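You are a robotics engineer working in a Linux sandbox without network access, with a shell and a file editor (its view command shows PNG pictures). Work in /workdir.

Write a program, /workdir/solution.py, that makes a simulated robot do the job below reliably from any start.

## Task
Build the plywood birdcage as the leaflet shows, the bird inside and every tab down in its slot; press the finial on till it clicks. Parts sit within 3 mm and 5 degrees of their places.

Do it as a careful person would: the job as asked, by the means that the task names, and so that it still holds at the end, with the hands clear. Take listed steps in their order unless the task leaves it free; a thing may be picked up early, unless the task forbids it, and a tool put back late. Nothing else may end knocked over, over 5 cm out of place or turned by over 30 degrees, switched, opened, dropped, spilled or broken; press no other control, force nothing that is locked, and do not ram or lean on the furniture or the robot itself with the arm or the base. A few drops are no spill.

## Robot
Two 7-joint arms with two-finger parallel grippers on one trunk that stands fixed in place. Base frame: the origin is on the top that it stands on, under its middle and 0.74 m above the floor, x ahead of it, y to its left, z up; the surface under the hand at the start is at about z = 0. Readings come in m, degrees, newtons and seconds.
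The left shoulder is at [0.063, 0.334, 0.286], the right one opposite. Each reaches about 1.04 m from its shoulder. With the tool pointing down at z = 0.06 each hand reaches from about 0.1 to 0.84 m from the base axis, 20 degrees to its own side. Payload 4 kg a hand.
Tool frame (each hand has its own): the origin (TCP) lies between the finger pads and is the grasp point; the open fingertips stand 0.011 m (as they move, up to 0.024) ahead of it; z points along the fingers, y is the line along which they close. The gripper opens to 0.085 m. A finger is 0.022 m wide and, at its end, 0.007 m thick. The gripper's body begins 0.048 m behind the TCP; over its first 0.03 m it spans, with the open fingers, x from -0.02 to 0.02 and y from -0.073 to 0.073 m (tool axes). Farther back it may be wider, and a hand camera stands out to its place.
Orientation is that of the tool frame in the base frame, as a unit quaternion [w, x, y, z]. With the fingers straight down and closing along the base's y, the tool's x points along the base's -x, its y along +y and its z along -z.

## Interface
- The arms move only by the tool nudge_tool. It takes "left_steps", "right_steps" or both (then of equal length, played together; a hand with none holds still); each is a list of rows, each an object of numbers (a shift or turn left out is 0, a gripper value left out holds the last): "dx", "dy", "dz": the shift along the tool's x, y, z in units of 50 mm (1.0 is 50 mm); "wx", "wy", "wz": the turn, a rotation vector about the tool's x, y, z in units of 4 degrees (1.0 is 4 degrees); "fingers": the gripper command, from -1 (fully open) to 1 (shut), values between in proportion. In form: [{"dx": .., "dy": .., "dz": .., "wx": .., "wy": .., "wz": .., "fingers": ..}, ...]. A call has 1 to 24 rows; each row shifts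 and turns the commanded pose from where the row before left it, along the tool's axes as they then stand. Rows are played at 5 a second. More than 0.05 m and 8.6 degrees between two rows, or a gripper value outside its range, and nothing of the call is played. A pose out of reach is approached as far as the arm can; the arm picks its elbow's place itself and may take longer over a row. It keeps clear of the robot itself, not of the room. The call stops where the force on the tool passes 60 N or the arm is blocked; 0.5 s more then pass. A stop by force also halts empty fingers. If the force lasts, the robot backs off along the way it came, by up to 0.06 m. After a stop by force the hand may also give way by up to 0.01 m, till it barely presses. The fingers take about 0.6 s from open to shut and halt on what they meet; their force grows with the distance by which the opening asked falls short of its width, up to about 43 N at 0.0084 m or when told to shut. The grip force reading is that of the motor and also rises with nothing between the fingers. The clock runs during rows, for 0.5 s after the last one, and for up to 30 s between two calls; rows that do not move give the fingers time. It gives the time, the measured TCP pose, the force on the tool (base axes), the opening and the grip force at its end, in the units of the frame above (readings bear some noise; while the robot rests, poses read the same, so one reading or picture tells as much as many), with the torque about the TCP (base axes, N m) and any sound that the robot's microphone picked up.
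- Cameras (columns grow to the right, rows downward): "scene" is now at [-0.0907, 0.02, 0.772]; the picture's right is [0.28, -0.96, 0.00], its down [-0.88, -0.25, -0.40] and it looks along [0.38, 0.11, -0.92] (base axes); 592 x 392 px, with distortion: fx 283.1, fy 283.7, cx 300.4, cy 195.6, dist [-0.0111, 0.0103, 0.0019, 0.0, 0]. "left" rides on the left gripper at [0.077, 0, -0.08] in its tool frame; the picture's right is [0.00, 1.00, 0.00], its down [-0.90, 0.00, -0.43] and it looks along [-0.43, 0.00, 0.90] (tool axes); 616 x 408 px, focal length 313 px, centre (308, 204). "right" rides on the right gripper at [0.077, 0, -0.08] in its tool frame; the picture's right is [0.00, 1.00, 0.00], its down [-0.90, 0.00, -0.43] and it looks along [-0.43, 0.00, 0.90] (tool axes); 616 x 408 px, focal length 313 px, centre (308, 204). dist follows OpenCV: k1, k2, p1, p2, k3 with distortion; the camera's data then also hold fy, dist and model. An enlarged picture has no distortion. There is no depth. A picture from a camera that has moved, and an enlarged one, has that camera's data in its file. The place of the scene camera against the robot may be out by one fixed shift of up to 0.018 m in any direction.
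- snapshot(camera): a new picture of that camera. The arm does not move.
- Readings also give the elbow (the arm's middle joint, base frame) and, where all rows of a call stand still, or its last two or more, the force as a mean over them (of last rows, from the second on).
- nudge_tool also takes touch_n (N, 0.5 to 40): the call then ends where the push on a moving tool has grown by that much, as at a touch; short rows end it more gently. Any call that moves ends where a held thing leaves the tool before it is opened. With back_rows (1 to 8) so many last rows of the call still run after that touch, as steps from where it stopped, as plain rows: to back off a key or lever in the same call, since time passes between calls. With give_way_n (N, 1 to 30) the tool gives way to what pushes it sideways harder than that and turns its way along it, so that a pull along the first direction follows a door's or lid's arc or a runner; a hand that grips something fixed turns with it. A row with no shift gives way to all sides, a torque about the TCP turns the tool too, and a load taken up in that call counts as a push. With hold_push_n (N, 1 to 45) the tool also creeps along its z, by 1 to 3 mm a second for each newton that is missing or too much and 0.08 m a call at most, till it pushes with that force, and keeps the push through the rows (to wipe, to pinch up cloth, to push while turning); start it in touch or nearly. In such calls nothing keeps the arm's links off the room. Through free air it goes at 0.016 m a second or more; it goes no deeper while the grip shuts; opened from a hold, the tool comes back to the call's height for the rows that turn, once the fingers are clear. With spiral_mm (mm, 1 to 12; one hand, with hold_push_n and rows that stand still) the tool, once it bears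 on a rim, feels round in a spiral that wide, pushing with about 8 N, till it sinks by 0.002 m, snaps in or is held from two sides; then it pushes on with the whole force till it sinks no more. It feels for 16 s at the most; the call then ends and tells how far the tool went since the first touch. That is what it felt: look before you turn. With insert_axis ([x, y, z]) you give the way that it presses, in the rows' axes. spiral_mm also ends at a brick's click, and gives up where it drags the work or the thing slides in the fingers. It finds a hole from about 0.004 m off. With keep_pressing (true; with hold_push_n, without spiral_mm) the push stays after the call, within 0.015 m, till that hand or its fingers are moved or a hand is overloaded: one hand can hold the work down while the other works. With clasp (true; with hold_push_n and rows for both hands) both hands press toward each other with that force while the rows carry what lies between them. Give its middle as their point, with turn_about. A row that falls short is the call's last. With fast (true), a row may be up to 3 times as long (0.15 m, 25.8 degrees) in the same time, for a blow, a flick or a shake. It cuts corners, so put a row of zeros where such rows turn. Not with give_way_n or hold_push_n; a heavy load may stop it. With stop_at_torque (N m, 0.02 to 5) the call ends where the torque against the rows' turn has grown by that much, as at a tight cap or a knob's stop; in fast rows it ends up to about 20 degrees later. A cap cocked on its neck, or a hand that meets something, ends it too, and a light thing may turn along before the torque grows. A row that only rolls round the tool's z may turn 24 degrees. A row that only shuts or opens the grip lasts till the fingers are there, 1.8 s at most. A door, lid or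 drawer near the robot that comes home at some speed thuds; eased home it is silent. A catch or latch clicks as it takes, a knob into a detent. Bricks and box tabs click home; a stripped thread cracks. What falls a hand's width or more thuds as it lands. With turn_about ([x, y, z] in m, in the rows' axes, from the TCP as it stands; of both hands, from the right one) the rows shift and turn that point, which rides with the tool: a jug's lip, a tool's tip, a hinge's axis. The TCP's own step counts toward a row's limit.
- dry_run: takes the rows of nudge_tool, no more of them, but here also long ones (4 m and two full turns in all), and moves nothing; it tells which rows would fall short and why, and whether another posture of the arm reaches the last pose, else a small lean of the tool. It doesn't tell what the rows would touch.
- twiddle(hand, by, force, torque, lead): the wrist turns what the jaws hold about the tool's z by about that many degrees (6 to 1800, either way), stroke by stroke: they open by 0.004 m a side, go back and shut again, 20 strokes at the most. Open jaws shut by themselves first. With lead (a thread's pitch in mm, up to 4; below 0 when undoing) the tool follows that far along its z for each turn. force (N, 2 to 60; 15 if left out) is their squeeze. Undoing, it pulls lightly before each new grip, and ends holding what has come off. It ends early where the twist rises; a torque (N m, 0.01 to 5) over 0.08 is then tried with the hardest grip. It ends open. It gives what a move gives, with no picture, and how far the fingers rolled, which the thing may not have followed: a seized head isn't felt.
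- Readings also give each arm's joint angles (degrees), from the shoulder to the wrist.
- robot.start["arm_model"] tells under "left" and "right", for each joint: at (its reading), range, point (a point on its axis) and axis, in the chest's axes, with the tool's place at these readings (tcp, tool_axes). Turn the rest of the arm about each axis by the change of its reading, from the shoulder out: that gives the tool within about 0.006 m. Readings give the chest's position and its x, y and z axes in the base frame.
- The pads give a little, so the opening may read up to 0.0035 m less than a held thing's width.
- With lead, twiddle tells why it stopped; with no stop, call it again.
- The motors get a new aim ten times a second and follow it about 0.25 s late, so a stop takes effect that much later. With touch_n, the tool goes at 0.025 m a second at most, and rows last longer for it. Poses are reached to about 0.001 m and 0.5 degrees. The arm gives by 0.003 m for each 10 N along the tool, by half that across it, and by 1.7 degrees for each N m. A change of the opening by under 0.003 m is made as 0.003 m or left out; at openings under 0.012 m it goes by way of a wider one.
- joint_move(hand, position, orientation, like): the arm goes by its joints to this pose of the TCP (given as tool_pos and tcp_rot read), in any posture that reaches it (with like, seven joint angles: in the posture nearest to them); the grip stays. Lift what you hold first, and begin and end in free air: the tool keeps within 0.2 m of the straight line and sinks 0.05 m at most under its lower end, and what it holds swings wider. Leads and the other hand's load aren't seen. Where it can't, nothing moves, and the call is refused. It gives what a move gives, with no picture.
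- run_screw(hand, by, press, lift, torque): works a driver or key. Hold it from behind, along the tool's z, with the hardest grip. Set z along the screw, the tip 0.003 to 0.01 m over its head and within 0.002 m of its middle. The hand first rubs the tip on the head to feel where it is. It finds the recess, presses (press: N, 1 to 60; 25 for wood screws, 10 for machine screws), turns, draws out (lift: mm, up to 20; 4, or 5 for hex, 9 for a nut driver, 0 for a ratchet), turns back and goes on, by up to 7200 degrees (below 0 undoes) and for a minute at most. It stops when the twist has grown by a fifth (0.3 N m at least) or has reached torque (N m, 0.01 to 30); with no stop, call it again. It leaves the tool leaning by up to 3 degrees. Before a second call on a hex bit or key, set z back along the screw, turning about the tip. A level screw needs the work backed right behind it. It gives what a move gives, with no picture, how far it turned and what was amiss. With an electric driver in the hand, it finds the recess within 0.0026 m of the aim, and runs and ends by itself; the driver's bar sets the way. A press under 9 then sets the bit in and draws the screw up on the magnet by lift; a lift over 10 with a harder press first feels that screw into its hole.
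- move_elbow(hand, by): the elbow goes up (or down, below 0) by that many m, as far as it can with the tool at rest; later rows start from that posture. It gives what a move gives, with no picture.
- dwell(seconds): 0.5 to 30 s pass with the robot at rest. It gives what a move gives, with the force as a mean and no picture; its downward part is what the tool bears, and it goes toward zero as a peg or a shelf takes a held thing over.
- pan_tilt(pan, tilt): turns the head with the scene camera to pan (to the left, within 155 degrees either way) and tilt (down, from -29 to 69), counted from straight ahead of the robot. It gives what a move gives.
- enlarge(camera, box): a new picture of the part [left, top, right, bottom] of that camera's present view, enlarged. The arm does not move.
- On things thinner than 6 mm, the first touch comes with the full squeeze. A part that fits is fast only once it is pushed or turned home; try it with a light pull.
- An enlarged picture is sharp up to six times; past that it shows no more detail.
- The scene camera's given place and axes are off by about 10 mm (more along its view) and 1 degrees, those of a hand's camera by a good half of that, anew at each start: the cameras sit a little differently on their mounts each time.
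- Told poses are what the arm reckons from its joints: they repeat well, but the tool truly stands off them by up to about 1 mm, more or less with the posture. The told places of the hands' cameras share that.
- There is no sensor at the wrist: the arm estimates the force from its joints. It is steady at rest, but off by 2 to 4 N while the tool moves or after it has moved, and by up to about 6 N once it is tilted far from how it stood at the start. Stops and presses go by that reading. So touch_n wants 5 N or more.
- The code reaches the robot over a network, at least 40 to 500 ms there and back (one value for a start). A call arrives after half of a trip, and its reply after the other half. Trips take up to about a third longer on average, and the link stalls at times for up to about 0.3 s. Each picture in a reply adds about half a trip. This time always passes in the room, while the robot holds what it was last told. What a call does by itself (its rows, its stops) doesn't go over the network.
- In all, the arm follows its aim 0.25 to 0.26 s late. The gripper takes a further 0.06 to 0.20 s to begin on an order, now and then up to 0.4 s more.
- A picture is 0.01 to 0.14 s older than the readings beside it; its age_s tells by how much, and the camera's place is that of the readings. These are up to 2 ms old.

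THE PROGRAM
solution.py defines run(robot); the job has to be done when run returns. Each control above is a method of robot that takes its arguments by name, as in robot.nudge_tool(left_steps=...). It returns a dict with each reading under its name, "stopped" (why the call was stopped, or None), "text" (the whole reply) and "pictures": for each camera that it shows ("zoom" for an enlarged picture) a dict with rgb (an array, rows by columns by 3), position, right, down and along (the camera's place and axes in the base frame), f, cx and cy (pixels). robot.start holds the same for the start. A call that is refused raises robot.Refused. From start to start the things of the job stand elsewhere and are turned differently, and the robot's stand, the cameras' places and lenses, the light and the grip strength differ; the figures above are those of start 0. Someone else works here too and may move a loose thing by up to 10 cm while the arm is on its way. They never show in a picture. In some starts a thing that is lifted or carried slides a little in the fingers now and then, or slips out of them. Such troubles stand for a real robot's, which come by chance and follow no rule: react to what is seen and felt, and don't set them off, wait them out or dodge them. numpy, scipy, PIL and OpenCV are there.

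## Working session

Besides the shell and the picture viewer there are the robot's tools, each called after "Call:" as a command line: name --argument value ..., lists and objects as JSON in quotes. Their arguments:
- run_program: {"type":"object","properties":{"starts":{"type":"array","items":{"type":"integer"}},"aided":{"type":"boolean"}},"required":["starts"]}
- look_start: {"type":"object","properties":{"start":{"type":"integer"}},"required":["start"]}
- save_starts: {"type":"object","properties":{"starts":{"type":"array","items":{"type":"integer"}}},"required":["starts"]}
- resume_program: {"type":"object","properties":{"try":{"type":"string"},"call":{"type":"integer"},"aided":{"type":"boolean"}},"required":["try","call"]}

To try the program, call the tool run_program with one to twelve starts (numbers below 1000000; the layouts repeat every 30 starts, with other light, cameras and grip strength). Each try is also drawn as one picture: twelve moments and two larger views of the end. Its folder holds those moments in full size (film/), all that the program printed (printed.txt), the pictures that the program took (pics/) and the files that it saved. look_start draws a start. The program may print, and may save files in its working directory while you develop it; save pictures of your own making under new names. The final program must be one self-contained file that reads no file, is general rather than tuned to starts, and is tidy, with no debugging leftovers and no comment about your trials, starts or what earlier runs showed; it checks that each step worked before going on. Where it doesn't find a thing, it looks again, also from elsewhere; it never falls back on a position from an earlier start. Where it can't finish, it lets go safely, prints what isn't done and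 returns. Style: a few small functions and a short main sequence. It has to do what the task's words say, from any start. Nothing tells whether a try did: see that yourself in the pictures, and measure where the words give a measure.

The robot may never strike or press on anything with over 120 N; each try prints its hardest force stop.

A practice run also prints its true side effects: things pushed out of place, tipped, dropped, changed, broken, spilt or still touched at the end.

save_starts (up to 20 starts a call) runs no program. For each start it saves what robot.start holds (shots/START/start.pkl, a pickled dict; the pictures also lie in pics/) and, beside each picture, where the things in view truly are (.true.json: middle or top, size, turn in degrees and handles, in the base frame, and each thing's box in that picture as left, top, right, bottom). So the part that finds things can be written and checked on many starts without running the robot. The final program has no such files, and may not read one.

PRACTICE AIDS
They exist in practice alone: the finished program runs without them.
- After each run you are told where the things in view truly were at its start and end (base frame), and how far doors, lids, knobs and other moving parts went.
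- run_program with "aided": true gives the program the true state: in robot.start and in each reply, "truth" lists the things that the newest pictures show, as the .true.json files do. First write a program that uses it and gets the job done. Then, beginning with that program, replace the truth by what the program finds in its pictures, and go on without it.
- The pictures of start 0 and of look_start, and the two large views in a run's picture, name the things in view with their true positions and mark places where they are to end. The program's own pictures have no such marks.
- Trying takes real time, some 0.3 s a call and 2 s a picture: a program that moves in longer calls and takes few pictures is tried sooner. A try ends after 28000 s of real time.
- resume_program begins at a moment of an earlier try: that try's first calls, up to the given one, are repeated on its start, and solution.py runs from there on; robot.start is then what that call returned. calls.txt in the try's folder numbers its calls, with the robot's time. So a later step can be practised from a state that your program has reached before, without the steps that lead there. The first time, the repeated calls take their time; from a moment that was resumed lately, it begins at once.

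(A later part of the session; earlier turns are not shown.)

```bash
cd /workdir; wc -l dev/s1.py dev/s2.py dev/s3.py; cat dev/s1.py
```

```text
  446 dev/s1.py
  215 dev/s2.py
  914 dev/s3.py
 1575 total
"""Builds the plywood birdcage: bird, door, three sides, roof frame, two arches and the finial.

Every part has a small 3-D model.  The cameras find a part by matching the model's edges to a
picture; a hand looks again just before each grip and each insertion, and after letting go.
Poses are 4x4 matrices in the base frame; lengths are in metres unless marked as millimetres.
"""
from contextlib import suppress
from dataclasses import dataclass, field, replace
from functools import cached_property, lru_cache
from itertools import islice, product

import cv2
import numpy as np
from scipy.interpolate import RegularGridInterpolator
from scipy.ndimage import distance_transform_edt, gaussian_filter1d
from scipy.optimize import least_squares, linprog
from scipy.spatial import cKDTree
from scipy.spatial.transform import Rotation

MM, DEG = 1e-3, np.pi / 180
inv, norm = np.linalg.inv, np.linalg.norm


class Trouble(Exception):
    """A step did not work."""


class FellShort(Trouble):
    """An arm could not follow its way."""


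# ---------------------------------------------------------------- poses

def motion(v):
    """The pose for a shift v[:3] and a rotation vector v[3:]; v may be a stack of such."""
    v = np.asarray(v, float)
    T = np.zeros(v.shape[:-1] + (4, 4))
    T[..., :3, :3] = Rotation.from_rotvec(v[..., 3:]).as_matrix()
    T[..., :3, 3], T[..., 3, 3] = v[..., :3], 1
    return T


def amount(T):
    """The shift and rotation vector of a pose."""
    return np.r_[T[:3, 3], Rotation.from_matrix(T[:3, :3]).as_rotvec()]


def shift(x=0.0, y=0.0, z=0.0):
    return motion([x, y, z, 0, 0, 0])


def turn(x=0.0, y=0.0, z=0.0):
    """A rotation, in degrees."""
    return motion([0, 0, 0, x * DEG, y * DEG, z * DEG])


def spread(x=0.0, y=0.0, z=0.0, rx=0.0, ry=0.0, rz=0.0):
    """Six amounts of motion, given in millimetres and degrees."""
    return np.array([x * MM, y * MM, z * MM, rx * DEG, ry * DEG, rz * DEG])


def apply(T, points):
    return points @ T[:3, :3].T + T[:3, 3]


def unit(v):
    return v / (norm(v, axis=-1, keepdims=True) + 1e-12)


def heading(v):
    return np.arctan2(v[1], v[0]) / DEG


def level(T):
    """The pose on the table under T, with the same heading."""
    return shift(*T[:2, 3]) @ turn(z=heading(T[:, 0]))


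DOWN = turn(y=180)      # fingers straight down, closing along y
UPRIGHT = turn(x=90)    # stands a drawing in the xy plane up in the xz plane


# ---------------------------------------------------------------- models of the parts (millimetres)

TABLE, GROUND, DARK, PALE, PLY = (205, 203, 198), (140, 128, 118), (130, 90, 70), (175, 130, 82), (185, 150, 95)
BURNT, HOLE, TEAL, YELLOW, BLACK = (100, 68, 44), (35, 27, 22), (38, 120, 115), (205, 155, 25), (45, 45, 45)


def box(w, h, x=0.0, y=0.0):
    return np.array([(-w, -h), (w, -h), (w, h), (-w, h)]) / 2 + (x, y)


def arc(a, b, start, end, n, x=0.0, y=0.0):
    t = np.linspace(start, end, n) * DEG
    return np.c_[x + a * np.cos(t), y + b * np.sin(t)]


def disc(r, x=0.0, y=0.0):
    return arc(r, r, 0, 330, 12, x, y)


def mirrored(*pieces):
    """A whole outline from its right half, which is drawn from the bottom up."""
    half = np.vstack(pieces)
    return np.vstack([half, half[::-1] * (-1, 1)])


def fourfold(*loops):
    return [loop @ turn(z=a)[:2, :2].T for a in (0, 90, 180, 270) for loop in loops]


def plate(outline, holes, low, high, colour, rim, inside=None, frame=np.eye(4)):
    """The faces of a cut sheet, each as (loops, colour). Outlines run anticlockwise."""
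    def lift(loop, z):
        return apply(frame, np.c_[loop, np.full(len(loop), z)] * MM)
    loops = [np.asarray(outline, float)] + [hole[::-1] for hole in holes]
    faces = [([lift(loop, high) for loop in loops], colour), ([lift(loop[::-1], low) for loop in loops], colour)]
    for k, loop in enumerate(loops):
        a, b = lift(loop, low), lift(loop, high)
        faces += [([np.array([a[i - 1], a[i], b[i], b[i - 1]])], inside if k and inside else rim)
                  for i in range(len(loop))]
    return faces


def lathe(profile, colour):
    """The faces of a turned part, from (radius, height) pairs that run from the bottom up."""
    rings = [np.c_[arc(r, r, 0, 345, 24), np.full(24, z)] * MM for r, z in profile]
    faces = [([rings[0][::-1]], colour), ([rings[-1]], colour)]
    return faces + [([np.array([a[i - 1], a[i], b[i], b[i - 1]])], colour)
                    for a, b in zip(rings, rings[1:]) for i in range(24)]


class Shape:
    """Faces to draw, and points along their edges to look for in a picture."""

    def __init__(self, faces, spacing=2 * MM):
        self.loops = [loops for loops, _ in faces]
        self.colour = np.array([colour for _, colour in faces], float)
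        self.corner = np.array([loops[0][0] for loops in self.loops])
        self.normal = unit(np.array([np.cross(loops[0], np.roll(loops[0], -1, 0)).sum(0) * 1e6
                                     for loops in self.loops]))
        edges = {}
        for face, loops in enumerate(self.loops):
            for loop in loops:
                for a, b in zip(loop, np.roll(loop, -1, 0)):
                    edges.setdefault(frozenset(map(tuple, np.round([a, b], 6))), [a, b]).append(face)
        rows = []
        for a, b, *sides in edges.values():
            n = int(norm(b - a) / spacing) + 1
            rows += [[*(a + (b - a) * (i + 0.5) / n), *unit(b - a), sides[0], sides[-1]] for i in range(n)]
        rows = np.array(rows)
        self.point, self.along, self.sides = rows[:, :3], rows[:, 3:6], rows[:, 6:].astype(int)
        self.low, self.high = self.point.min(0), self.point.max(0)
        self.tree = cKDTree(self.point)


def base_shape(w, d, h, holes, colour, rim, inside):
    return Shape(plate(box(w, d), holes, 0, h, colour, rim, inside) + plate(box(w - 6, d - 6), [], 1, 4, inside, inside))


def wall_shape(colour, lower_windows):
    outline = mirrored([(20.5, -13), (22, -11.5), (22, 0), (39, 0), (39, 90), (27, 90), (27, 95.8),
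                        (25.8, 97), (14.2, 97), (13, 95.8), (13, 90)])
    holes = [np.vstack([[(x - 5, 62), (x + 5, 62)], arc(5, 5, 0, 180, 5, x, 79)]) for x in range(-28, 29, 14)]
    holes += [box(10, 48, x, 32) for x in lower_windows]
    return Shape(plate(outline, holes, -2, 2, colour, BURNT, frame=UPRIGHT))


def arch_shape(colour, under, crown):
    foot = [(35.5, 0), (35.5, -3.8), (36.7, -5), (46.3, -5), (47.5, -3.8), (47.5, 0)]
    outline = mirrored(under, arc(33, 28, 80, 0, 11), foot, arc(50, 48, 0, 82, 14), crown)
    holes = [disc(2.25, side * x, z) for side in (-1, 1) for x, z in ((19.4, 33.8), (31.7, 24.7), (39.4, 11.9))]
    return Shape(plate(outline, holes, -2, 2, colour, BURNT, frame=UPRIGHT))


@lru_cache
def gripper_shape(gap):
    """A generous outline of the two fingers; it hides whatever lies behind them."""
    g, tip = gap / 2 / MM, fingertip(gap) / MM
    pad = [(g, tip - 38), (g + 7.5, tip - 38), (g + 7.5, tip), (g, tip)]
    link = [(g + 1, -50), (72, -50), (g + 32, tip - 52), (g + 15, tip - 30), (g + 13, tip - 5), (g + 1, tip - 5)]
    frames = [turn(z=a) @ UPRIGHT for a in (90, -90)]
    return Shape([face for frame in frames for outline, half in ((pad, 11.5), (link, 10))
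                  for face in plate(outline, [], -half, half, BLACK, BLACK, frame=frame)], spacing=1)


def fingertip(gap):
    """How far the fingertips stand ahead of the TCP at this opening."""
    return -0.0329 + np.sqrt(0.0571 ** 2 - (gap / 2 - 0.0051) ** 2)


BIRD_OUTLINE = [(-1, 34.5), (5, 35), (10, 37.3), (13, 40.5), (14, 44), (14, 47.7), (17, 51.4), (22.7, 53.3), (17, 55.3),
                (14.5, 58.7), (10.5, 60), (6.5, 58.8), (4, 56), (3.2, 53.3), (-3, 53.3), (-9.5, 51.5), (-25, 56),
                (-22, 48), (-14.5, 41.5), (-11, 37.8), (-6, 35.2)]
FINIAL_PROFILE = [(7, 0), (9, 1.5), (9, 10.8), (3.5, 15.4), (6.5, 19.3), (6.4, 22.2), (1.9, 27.8)]
BASES = ("board", "stand", "plinth")
FLAT = ("roof frame", *BASES)
SHAPES = {
    "plinth": base_shape(116, 116, 18, fourfold(box(45, 4.6, 0, 42)) + [disc(3.5)], DARK, BURNT, HOLE),
    "stand": base_shape(100, 230, 18, [box(46.5, 4.8, 0, y) for y in (-90, -30, 30, 90)], PALE, PALE, BURNT),
    "board": base_shape(130, 285, 14, [box(13.6, 5, x, y) for x in (-41.5, 41.5) for y in (62.5, 122.5)]
                        + [disc(3.5, -25, 7.5)], PALE, PALE, BURNT),
    "door": wall_shape(TEAL, (-28, 28)),
    "side": wall_shape(PLY, range(-28, 29, 14)),
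    "roof frame": Shape(plate(box(108, 108), [box(52, 52)] + fourfold(box(15.2, 5, -20, 42), box(15.2, 5, 20, 42),
                                                                      box(4.6, 13, 0, 41.5)), 0, 6, DARK, BURNT, HOLE)),
    "slotted arch": arch_shape(TEAL, [(1, 28)], [(3.5, 47.9), (2.3, 46), (2.3, 38)]),
    "spiked arch": arch_shape(PLY, [(2.3, 38), (2.3, 30), (3.6, 27.8)], [(2, 48), (2, 56), (1, 57)]),
    "bird": Shape(plate(BIRD_OUTLINE, [], -3, 3, YELLOW, BURNT, frame=UPRIGHT)
                  + lathe([(3, -9), (3, -0.1), (6, 0), (6, 20), (2.9, 26), (2.9, 34)], PLY)),
    "finial": Shape(lathe(FINIAL_PROFILE, YELLOW), 1 * MM),
}


class Thing:
    """A part as the program believes it to be: a shape, and its place on whatever carries it."""

    def __init__(self, name, base=None, local=np.eye(4), shape=None):
        self.name, self.base, self.local, self.shape = name, base, local, shape or SHAPES[name]

    @property
    def pose(self):
        return self.base.pose @ self.local if self.base else self.local

    @pose.setter
    def pose(self, T):
        self.local = inv(self.base.pose) @ T if self.base else T

    def put(self, base, pose):
        self.base = base
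        self.pose = pose

    @property
    def root(self):
        return self.base.root if self.base else self

    @property
    def middle(self):
        return apply(self.pose, (self.shape.low + self.shape.high) / 2)

    def extent(self, margin):
        """The corners of a box around it."""
        return apply(self.pose, np.array(list(product(*zip(self.shape.low - margin, self.shape.high + margin)))))

    def at(self, base, local):
        """A stand-in for this thing at another place."""
        return Thing(self.name, base, local)

    def coincides(self, other):
        return norm((self.pose - other.pose)[:3, 3]) < 6 * MM and self.pose[:3, 0] @ other.pose[:3, 0] > 0.99

    def rides_on(self, other):
        return self is other or (self.base is not None and self.base.rides_on(other))


# ---------------------------------------------------------------- seeing

class Picture:
    """One picture without distortion, and the pose of the camera that took it."""

    def __init__(self, data):
        self.rgb = data["rgb"].astype(np.float32)
        self.grey = np.median(self.rgb, (0, 1))
        self.f, self.centre = data["f"], np.array([data["cx"], data["cy"]])
        self.pose = camera_pose(data)

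    def pixels(self, seen):
        """Pixels of points that are given in the camera's frame."""
        return self.centre + self.f * seen[..., :2] / np.maximum(seen[..., 2:], 1e-3)

    def on_plane(self, pixels, z):
        """Where the rays through these pixels meet the level z."""
        rays = np.c_[(pixels - self.centre) / self.f, np.ones(len(pixels))] @ self.pose[:3, :3].T
        return self.pose[:3, 3] + rays * ((z - self.pose[2, 3]) / rays[:, 2:])

    def tint(self, first, second):
        """By how much one colour channel outweighs another, taking the table as grey."""
        rgb = cv2.GaussianBlur(self.rgb, (0, 0), 0.7) / self.grey + 0.03
        return (rgb[..., first] - rgb[..., second]) / (rgb[..., first] + rgb[..., second])

    @cached_property
    def yellow(self):
        """How much of each pixel something yellow covers, in light or shade: 0 to 1."""
        r, g, b = cv2.split(cv2.GaussianBlur(self.rgb, (0, 0), 0.7) / self.grey)
        chroma, around = g - b - np.abs(r - g), np.ones((5, 5))
        near = cv2.dilate((self.tint(1, 2) - np.abs(self.tint(0, 1)) > 0.16).astype(np.uint8), around)
        return near * np.clip(1.6 * chroma / np.maximum(cv2.dilate(chroma, around), 0.05) - 0.3, 0, 1).astype(np.float32)

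    def showing(self, thing):
        """The image in which to look for a thing. The finial is round and shaded all over: only its outline tells."""
        return self.yellow[..., None] * np.float32(YELLOW) if thing.name == "finial" else self.rgb


def camera_pose(data):
    T = shift(*data["position"])
    T[:3, :3] = Rotation.from_matrix(np.c_[data["right"], data["down"], data["along"]]).as_matrix()
    return T


def sample(image, pixels, how=cv2.INTER_LINEAR):
    """Values of an image at an (m, n, 2) array of pixels."""
    return cv2.remap(image, pixels.astype(np.float32), None, how, borderMode=cv2.BORDER_REPLICATE)


def render(pic, things):
    """Flat colour, inverse depth and face number of each pixel, as the picture should show them.
    Where no base is drawn, a part may lie on anything: its ground is a mean of table, wood and shadow."""
    h, w = pic.rgb.shape[:2]
    near, number = np.zeros((h, w), np.float32), np.zeros((h, w), np.float32)
    colours, firsts = [TABLE if any(thing.name in BASES for thing in things) else GROUND], []
    u, v = (np.arange(w) - pic.centre[0]) / pic.f, (np.arange(h) - pic.centre[1]) / pic.f
    for thing in things:
        shape, T = thing.shape, inv(pic.pose) @ thing.pose
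        normal = shape.normal @ T[:3, :3].T
        offset = (normal * apply(T, shape.corner)).sum(1)
        firsts.append(len(colours))
        colours += list(shape.colour * (0.62 + 0.38 * np.clip(shape.normal @ thing.pose[2, :3], -0.3, 1))[:, None])
        for face in np.flatnonzero(offset < -1e-5):
            loops = [pic.pixels(apply(T, loop)).clip(-3e4, 3e4) for loop in shape.loops[face]]
            x0, y0 = np.maximum(loops[0].min(0), 0).astype(int)
            x1, y1 = np.minimum(loops[0].max(0) + 2, (w, h)).astype(int)
            if x1 > x0 and y1 > y0:
                mask = np.zeros((y1 - y0, x1 - x0), np.uint8)
                cv2.fillPoly(mask, [np.round((loop - (x0, y0)) * 16).astype(np.int32) for loop in loops], 1, shift=4)
                a, b, c = normal[face] / offset[face]
                depths = apply(T, shape.loops[face][0])[:, 2]
                here = np.minimum(a * u[x0:x1] + b * v[y0:y1, None] + c, 1 / max(depths.min(), 1e-3))
                front = (mask > 0) & (here > near[y0:y1, x0:x1])
                near[y0:y1, x0:x1][front] = here[front]
                number[y0:y1, x0:x1][front] = firsts[-1] + face
    return np.array(colours, np.float32)[number.astype(int)], near, number, firsts


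def visible_edges(pic, things, wanted, gap=2.0):
    """Edge points of the wanted things that should show: base frame points, directions along the
    edge, and the step in colour between `gap` pixels on one side and on the other."""
    colour, near, number, firsts = render(pic, things)
    if wanted[0].name == "finial":
        colour = (np.searchsorted(firsts, number, "right") == things.index(wanted[0]) + 1)[..., None] * np.float32(YELLOW)
    colour = cv2.GaussianBlur(colour, (0, 0), gap / 3)
    found = [np.zeros((0, 9))]
    for thing in wanted:
        shape, T = thing.shape, inv(pic.pose) @ thing.pose
        seen, normals = apply(T, shape.point), shape.normal[shape.sides] @ T[:3, :3].T
        facing = ((normals * seen[:, None]).sum(2) < 0).sum(1)
        crease = (normals[:, 0] * normals[:, 1]).sum(1) < 0.7
        at, across = edge_pixels(pic, seen, shape.along @ T[:3, :3].T)
        keep = ((facing == 1) | (facing == 2) & crease) & (seen[:, 2] > 0.02)
        if not keep.any():
            continue
        keep &= (at > 5).all(1) & (at < np.array(pic.rgb.shape[1::-1]) - 6).all(1)
        sides = np.array([-1, 1])[:, None, None] * across
        own = sample(number, at + 1.5 * sides, cv2.INTER_NEAREST)[..., None] == shape.sides + firsts[things.index(thing)]
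        free = sample(near, at + 1.5 * sides, cv2.INTER_NEAREST) * (seen[:, 2] - 3 * MM) < 1
        step = np.diff(sample(colour, at + gap * sides), axis=0)[0]
        keep &= (own.any(2) | free).all(0) & (norm(step, axis=1) > 25)
        found.append(np.c_[apply(thing.pose, shape.point), shape.along @ thing.pose[:3, :3].T, step][keep])
    return np.split(np.vstack(found), 3, axis=1)


def edge_pixels(pic, seen, along):
    """Pixels of edge points given in the camera's frame, and the direction across the edge there."""
    at = pic.pixels(seen)
    tangent = unit(pic.pixels(seen + 1e-4 * along) - at)
    return at, np.c_[-tangent[:, 1], tangent[:, 0]]


def leverage(pic, T, points, across):
    """Pixels that edge points move across their edge for each of the six motions of their frame T (seen from the camera)."""
    seen = apply(T, points)
    pull = np.c_[across, -(across * seen[:, :2]).sum(1) / seen[:, 2]] * pic.f / seen[:, 2:] @ T[:3, :3]
    return np.c_[pull, np.cross(points, pull)]


def scan(pic, things, thing, span, tolerance, frame=None, wanted=None):
    """Tries a grid of motions of the thing, up to `span` in `frame`, and moves it to the one that
    suits the picture best. Returns how well that suits, at most 1."""
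    frame = thing.pose if frame is None else frame
    T, gap = inv(pic.pose) @ frame, max(1.5, tolerance * pic.f / (inv(pic.pose) @ thing.pose)[2, 3])
    points, along, step = visible_edges(pic, things, wanted or [t for t in things if t.rides_on(thing)], gap)
    seen = apply(inv(pic.pose), points)
    across = edge_pixels(pic, seen, along @ pic.pose[:3, :3])[1]
    sweep = np.abs(leverage(pic, T, apply(inv(T), seen), across)) @ span
    telling = np.flatnonzero(sweep > 0.25 * sweep.max(initial=4 * gap))
    if len(telling) < 5:
        return 0.0
    chosen = np.random.default_rng(0).permutation(telling)[:250]
    seen, step, across = seen[chosen], step[chosen], np.c_[across[chosen], 0 * chosen] * gap * seen[chosen, 2:] / pic.f
    probes = apply(inv(T), np.vstack([seen - across, seen + across]))
    pitch = np.repeat([tolerance, tolerance / np.percentile(norm(probes, axis=1), 80)], 3)
    axes = [np.linspace(-s, s, 2 * int(np.ceil(s / p)) + 1) for s, p in zip(span, pitch)]
    grid = np.stack(np.meshgrid(*axes), -1).reshape(-1, 6)
    image, size = cv2.GaussianBlur(pic.showing(thing), (0, 0), gap / 3), norm(step, axis=1)
    probes, scores = np.c_[probes, np.ones(len(probes))].T.astype(np.float32), []
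    for part in np.array_split(grid, len(grid) // 2000 + 1):
        moved = ((T @ motion(part))[:, :3].astype(np.float32) @ probes).transpose(0, 2, 1)
        a, b = np.split(sample(image, pic.pixels(moved)), 2, axis=1)
        match = np.einsum("hnc,nc->hn", b - a, (step / size[:, None] ** 2).astype(np.float32))
        scores.append(np.clip(match / 0.6, -0.5, 1) @ np.minimum(size, 80) / np.minimum(size, 80).sum())
    scores = np.concatenate(scores)
    best = (scores - 0.08 * norm(grid / np.maximum(span, 1e-9), axis=1)).argmax()
    thing.pose = frame @ motion(grid[best]) @ inv(frame) @ thing.pose
    return scores[best]


def find_edges(image, at, across, step, reach):
    """Offsets, along `across`, of the image's edges that match the expected colour steps; NaN for none."""
    s = np.arange(-reach - 3, reach + 3.1, 0.5)
    line = at[:, None] + across[:, None] * s[:, None]
    beside = np.c_[across[:, 1], -across[:, 0]][:, None]
    profile = np.einsum("nsc,nc->ns", sum(sample(image, line + k * beside) for k in (-1.5, 0, 1.5)) / 3, unit(step))
    slope = 2 * gaussian_filter1d(profile, 2.0, axis=1, order=1, mode="nearest")
    peak = (slope[:, 1:-1] >= slope[:, :-2]) & (slope[:, 1:-1] > slope[:, 2:]) & (np.abs(s[1:-1]) <= reach)
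    merit = peak * np.minimum(slope[:, 1:-1], 0.3 * norm(step, axis=1)[:, None]) * (1 - 0.4 * (s[1:-1] / reach) ** 2)
    i, rows = merit.argmax(1) + 1, np.arange(len(at))
    a, b, c = slope[rows, i - 1], slope[rows, i], slope[rows, i + 1]
    offset = s[i] + 0.25 * (a - c) / np.minimum(a - 2 * b + c, -1e-6)
    return np.where(merit.max(1) > np.maximum(1.5, 0.035 * norm(step, axis=1)), offset, np.nan)


def fit(pic, things, thing, slack, reach=2 * MM, frame=None, wanted=None):
    """Moves the thing so that its edges lie on the picture's. `slack` is how far it may be expected
    to move in `frame`, `reach` how far off an edge may be. Returns the share of edges that were found."""
    frame = thing.pose if frame is None else frame
    wanted = wanted or [t for t in things if t.rides_on(thing)]
    held, x = inv(frame) @ thing.pose, np.zeros(6)
    widest = max(3.0, reach * pic.f / (inv(pic.pose) @ thing.pose)[2, 3])
    for k, radius in enumerate(np.geomspace(widest, 2.5, 6)):
        if k % 2 == 0:
            points, along, step = visible_edges(pic, things, wanted)
            if len(points) < 12:
                return 0.0
            back = inv(frame @ motion(x))
            points, along = apply(back, points), along @ back[:3, :3].T
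        T = inv(pic.pose) @ frame @ motion(x)
        at, across = edge_pixels(pic, apply(T, points), along @ T[:3, :3].T)
        offset = find_edges(pic.showing(thing), at, across, step, radius)
        good = np.isfinite(offset)
        J, offset, dx = leverage(pic, T, points, across)[good], offset[good], np.zeros(6)
        prior = 1 / np.maximum(slack, 1e-7) ** 2
        for scale in np.geomspace(radius, max(0.5, radius / 6), 5):
            weight = 1 / (1 + ((offset - J @ dx) / scale) ** 2)
            dx = np.linalg.solve(J.T * weight @ J + np.diag(prior), J.T * weight @ offset - prior * x)
        x = amount(motion(x) @ motion(dx))
        thing.pose = frame @ motion(x) @ held
    return (np.abs(offset - J @ dx) < 1.2).sum() / len(points)
```

```bash
cd /workdir; cat dev/s2.py
```

```text
# ---------------------------------------------------------------- moving

PARKED = np.array([-50, 12, 0, 88, 0, 80, 0]) * DEG     # joint angles: elbow up, hand out to the side
TRAVEL_HEIGHT = 0.26
BACK = shift(z=-0.045)      # takes the open fingers clear of a part


def raised(T, height=TRAVEL_HEIGHT):
    """The pose above T at this height. At the travel height a hand and its load clear everything on the table."""
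    return shift(z=max(0, height + 0.05 * (1 + T[2, 2]) - T[2, 3])) @ T


def righted(T, share):
    """The tool's pose with this share of its lean taken out."""
    down = -T[2, :3]
    return T @ motion([0, 0, 0, *share * np.arccos(np.clip(down[2], -1, 1)) * unit(np.cross((0, 0, 1), down))])


class Arm:
    """The kinematics of one arm with its elbow up and its wrist bent down."""

    def __init__(self, start, side):
        model, chest = start["arm_model"][side], shift(*start["chest position"])
        chest[:3, :3] = np.transpose(start["chest axes"])
        self.zero, self.limits = np.radians(model["at"]), np.radians(model["range"])
        self.point, self.axis = apply(chest, np.array(model["point"])), unit(model["axis"] @ chest[:3, :3].T)
        self.tool = chest @ shift(*model["tcp"]) @ motion([0, 0, 0, *Rotation.from_matrix(model["tool_axes"]).inv().as_rotvec()])

    def forward(self, angles):
        """Tool poses and Jacobians for a stack of joint angles."""
        T, lines = np.tile(np.eye(4), (len(angles), 1, 1)), []
        for point, axis, angle in zip(self.point, self.axis, (angles - self.zero).T):
            lines.append((T[:, :3] @ np.r_[point, 1], T[:, :3, :3] @ axis))
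            T = T @ shift(*point) @ motion(np.outer(angle, np.r_[0, 0, 0, axis])) @ shift(*-point)
        T = T @ self.tool
        return T, np.stack([np.c_[np.cross(axis, T[:, :3, 3] - point), 0.3 * axis] for point, axis in lines], 2)

    def solve(self, poses):
        """Joint angles for a stack of tool poses, and how far they stay from the joints' limits (below 0: out of reach)."""
        poses, angles = np.array(poses), np.tile([0.5, 0.4, 0, 1.6, 0, 1.1, 0], (len(poses), 1))
        for _ in range(45):
            T, J = self.forward(angles)
            J[:, :, 2] = 0
            twist = Rotation.from_matrix(poses[:, :3, :3] @ T[:, :3, :3].transpose(0, 2, 1)).as_rotvec()
            error = np.c_[poses[:, :3, 3] - T[:, :3, 3], 0.3 * twist][..., None]
            step = (J.transpose(0, 2, 1) @ np.linalg.solve(J @ J.transpose(0, 2, 1) + 1e-4 * np.eye(6), error))[..., 0]
            angles += step / np.maximum(1, np.abs(step).max(1, keepdims=True) / 0.4)
            angles[:, [3, 5]] = np.maximum(angles[:, [3, 5]], 0.1)
        angles = (angles + np.pi) % (2 * np.pi) - np.pi
        margin = np.minimum(angles - self.limits[:, 0], self.limits[:, 1] - angles)
        margin[:, [3, 5]] = np.minimum(margin[:, [3, 5]], (angles[:, [3, 5]] - 15 * DEG) / 2)
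        wrist, shoulder = (poses @ [0, 0, -0.3, 1])[:, :2], self.point[1, :2]
        x, y = np.linspace(np.tile(shoulder, (len(poses), 1)), wrist, 17).T
        from_mast, from_other = np.hypot(x.clip(0), y).min(1) - 0.05, norm(wrist - shoulder * (1, -1), axis=1) - 0.12
        margin = np.c_[margin, 8 * from_mast, 8 * from_other].min(1)
        return angles, np.where(norm(error, axis=(1, 2)) < 1 * MM, margin, -1)

    def eased(self, way):
        """The way with the tool leaning less wherever the wrist would have to bend too far."""
        choices = np.array([[righted(T, share) for share in np.linspace(0, 1, 5)] for T in way[1:-1]])
        angles, margin = self.solve(np.vstack(choices))
        easy = ((angles[:, 5] < self.limits[5, 1] - 14 * DEG) & (margin > -1)).reshape(-1, 5)
        return [way[0], *(poses[k] for poses, k in zip(choices, easy.argmax(1))), way[-1]]


class Hand:
    """One arm with its gripper and camera."""

    def __init__(self, cell, side):
        self.cell, self.side, self.arm = cell, side, Arm(cell.reply, side)
        self.tool = Thing(side + " hand", shape=gripper_shape(0.085))
        self.update()
        self.lens = Picture(cell.reply["pictures"][side])
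        self.mount = inv(self.pose) @ self.lens.pose

    def update(self):
        def reading(name):
            return self.cell.reply[f"{self.side}_{name}"]
        self.pose = shift(*reading("tool_pos"))
        self.pose[:3, :3] = Rotation.from_quat(np.roll(reading("tcp_rot"), -1)).as_matrix()
        self.gap, self.push, self.angles = reading("finger_gap"), reading("contact_force")[2], np.radians(reading("joint angles"))
        self.tool.pose, self.tool.shape = self.pose, gripper_shape(round(self.gap, 3))

    def play(self, rows, **options):
        """Plays rows of nudge_tool. Returns why they were stopped, or None."""
        stopped = self.cell.call("nudge_tool", **{self.side + "_steps": rows}, **options)["stopped"]
        if stopped and "left the tool" in stopped:
            raise Trouble(f"a part slipped out of the {self.side} hand")
        return stopped

    def move(self, *poses, step=0.044, **options):
        """Goes through the poses along straight lines, as far as the arm follows. Returns why it was stopped, or None."""
        path = []
        for here, there in zip((self.pose, *poses), poses):
            v = amount(inv(here) @ there)
            n = int(max(norm(v[:3]) / step, norm(v[3:]) / (7.5 * DEG))) + 1
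            path += [here @ motion(v * (i + 1) / n) for i in range(n)]
        for piece in np.array_split(path, len(path) // 24 + 1):
            rows = [amount(inv(a) @ b) / spread(50, 50, 50, 4, 4, 4) for a, b in zip((self.pose, *piece), piece)]
            stopped = self.play([dict(zip(("dx", "dy", "dz", "wx", "wy", "wz"), row.tolist())) for row in rows], **options)
            if stopped or (np.abs(amount(inv(self.pose) @ piece[-1])) > spread(3, 3, 3, 0.6, 0.6, 0.6)).any():
                return stopped

    def off(self, pose):
        """How far the hand is from a pose; a turn counts as the way that it moves a point 0.1 m away."""
        return norm(amount(inv(self.pose) @ pose) * np.repeat([1, 0.1], 3))

    def go(self, *poses, within=2 * MM, **options):
        """Moves through free air till the hand is that near to the last pose. On a long way the arm
        lets its elbow sink; it is raised again, and what is left of the way is tried afresh."""
        for _ in range(6):
            stopped = self.move(*poses, **options)
            if stopped:
                raise Trouble(f"the {self.side} hand was stopped ({stopped})")
            if len(poses) > 2 and abs(np.sin(self.angles[1]) * self.angles[2]) > 15 * DEG:
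                self.cell.call("move_elbow", hand=self.side, by=0.3)
            if self.off(poses[-1]) < within:
                return
            poses = poses[np.argmin([self.off(T) for T in poses]) + 2:] or poses[-1:]
        if self.off(poses[-1]) > within + 2 * MM:
            raise FellShort(f"the {self.side} hand fell short")

    def way(self, start, goal):
        """Poses from start to goal that keep off the shoulder and turn the wrist as its joints allow."""
        first, last = self.arm.solve([start, goal])[0]
        first += 2 * np.pi * np.round((self.angles - first) / (2 * np.pi))
        s = np.linspace(0, 1, 3 + int(max(np.abs(last - first).max() / (7 * DEG), norm((goal - start)[:3, 3]) / 0.04)))[1:-1, None]
        path, shoulder = self.arm.forward(first + s * (last - first))[0], self.arm.point[1, :2]
        nearest = min(0.3, norm(start[:2, 3] - shoulder), norm(goal[:2, 3] - shoulder))
        for T, place in zip(path, start[:3, 3] + s * (goal - start)[:3, 3]):
            T[:3, 3] = *(shoulder + unit(place[:2] - shoulder) * max(nearest, norm(place[:2] - shoulder))), place[2]
        return [start, *path, goal]

    def travel(self, goal, height=TRAVEL_HEIGHT):
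        """Rises to that height and crosses the table to a pose."""
        if self.off(goal) > 4 * MM:
            self.go(*self.arm.eased(self.way(raised(self.pose, height), goal)), within=4 * MM)

    def swing(self, angles):
        """Goes by the joints to this posture."""
        T = self.arm.forward(angles[None])[0][0]
        self.cell.call("joint_move", hand=self.side, position=T[:3, 3].tolist(), like=np.degrees(angles).tolist(),
                       orientation=np.roll(Rotation.from_matrix(T[:3, :3]).as_quat(), 1).tolist())

    def park(self):
        goal = self.arm.forward(PARKED[None])[0][0]
        try:
            if self.off(goal) > 0.02:
                self.travel(goal)
        except FellShort:
            if self.pose[2, 3] < 0.2:       # too low to go on by the joints
                raise
        if np.abs(self.angles - PARKED).max() > 15 * DEG:
            self.swing(PARKED)

    def fingers(self, gap):
        self.play([{"fingers": float(np.clip(1 - 2 * gap / 0.085, -1, 1))}])

    def look(self, points=None):
        """A picture from the hand's camera, enlarged so that it just holds these points."""
        return self.cell.picture(self.side, self.lens, self.pose @ self.mount, points)


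class Cell:
    """The robot, and the things that it believes to be on the table."""

    def __init__(self, robot):
        self.robot, self.reply = robot, robot.start
        self.hands = [Hand(self, side) for side in ("left", "right")]
        self.things = [hand.tool for hand in self.hands]
        self.lens, self.correction = Picture(self.reply["pictures"]["scene"]), np.eye(4)
        self.working, self.move, self.clutter, self.clicked, self.upset = self.hands[1], None, None, False, False

    def call(self, control, **arguments):
        try:
            self.reply = getattr(self.robot, control)(**arguments)
        except self.robot.Refused as refusal:
            raise Trouble(f"{control} was refused ({refusal})")
        self.clicked |= any(sound in str(self.reply.get("heard")) for sound in ("snap", "click"))
        if control != "enlarge":
            for hand in self.hands:
                hand.update()
        return self.reply

    def use(self, hand):
        """Makes room for this hand."""
        self.working = hand
        for other in self.hands:
            if other is not hand:
                other.park()

    def add(self, name, base=None, local=np.eye(4)):
        self.things.append(Thing(name, base, local))
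        return self.things[-1]

    def named(self, name):
        return next(thing for thing in self.things if thing.name == name)

    def picture(self, camera, lens, pose, points):
        size = np.array(lens.rgb.shape[1::-1])
        at = np.array([(0, 0), size]) if points is None else lens.pixels(apply(inv(pose), points)).clip(0, size)
        half = size * np.clip((np.ptp(at, axis=0) / size).max(), 1 / 6, 1) / 2
        middle = np.clip((at.min(0) + at.max(0)) / 2, half, size - half)
        corners = np.r_[middle - half, middle + half].round().astype(int).tolist()
        pic = Picture(self.call("enlarge", camera=camera, box=corners)["pictures"]["zoom"])
        pic.grey, pic.pose = lens.grey, pose
        return pic

    def overview(self, points):
        """A picture from the scene camera, with both arms out of the way."""
        for hand in self.hands:
            hand.park()
        return self.picture("scene", self.lens, self.correction @ self.lens.pose, points)
```

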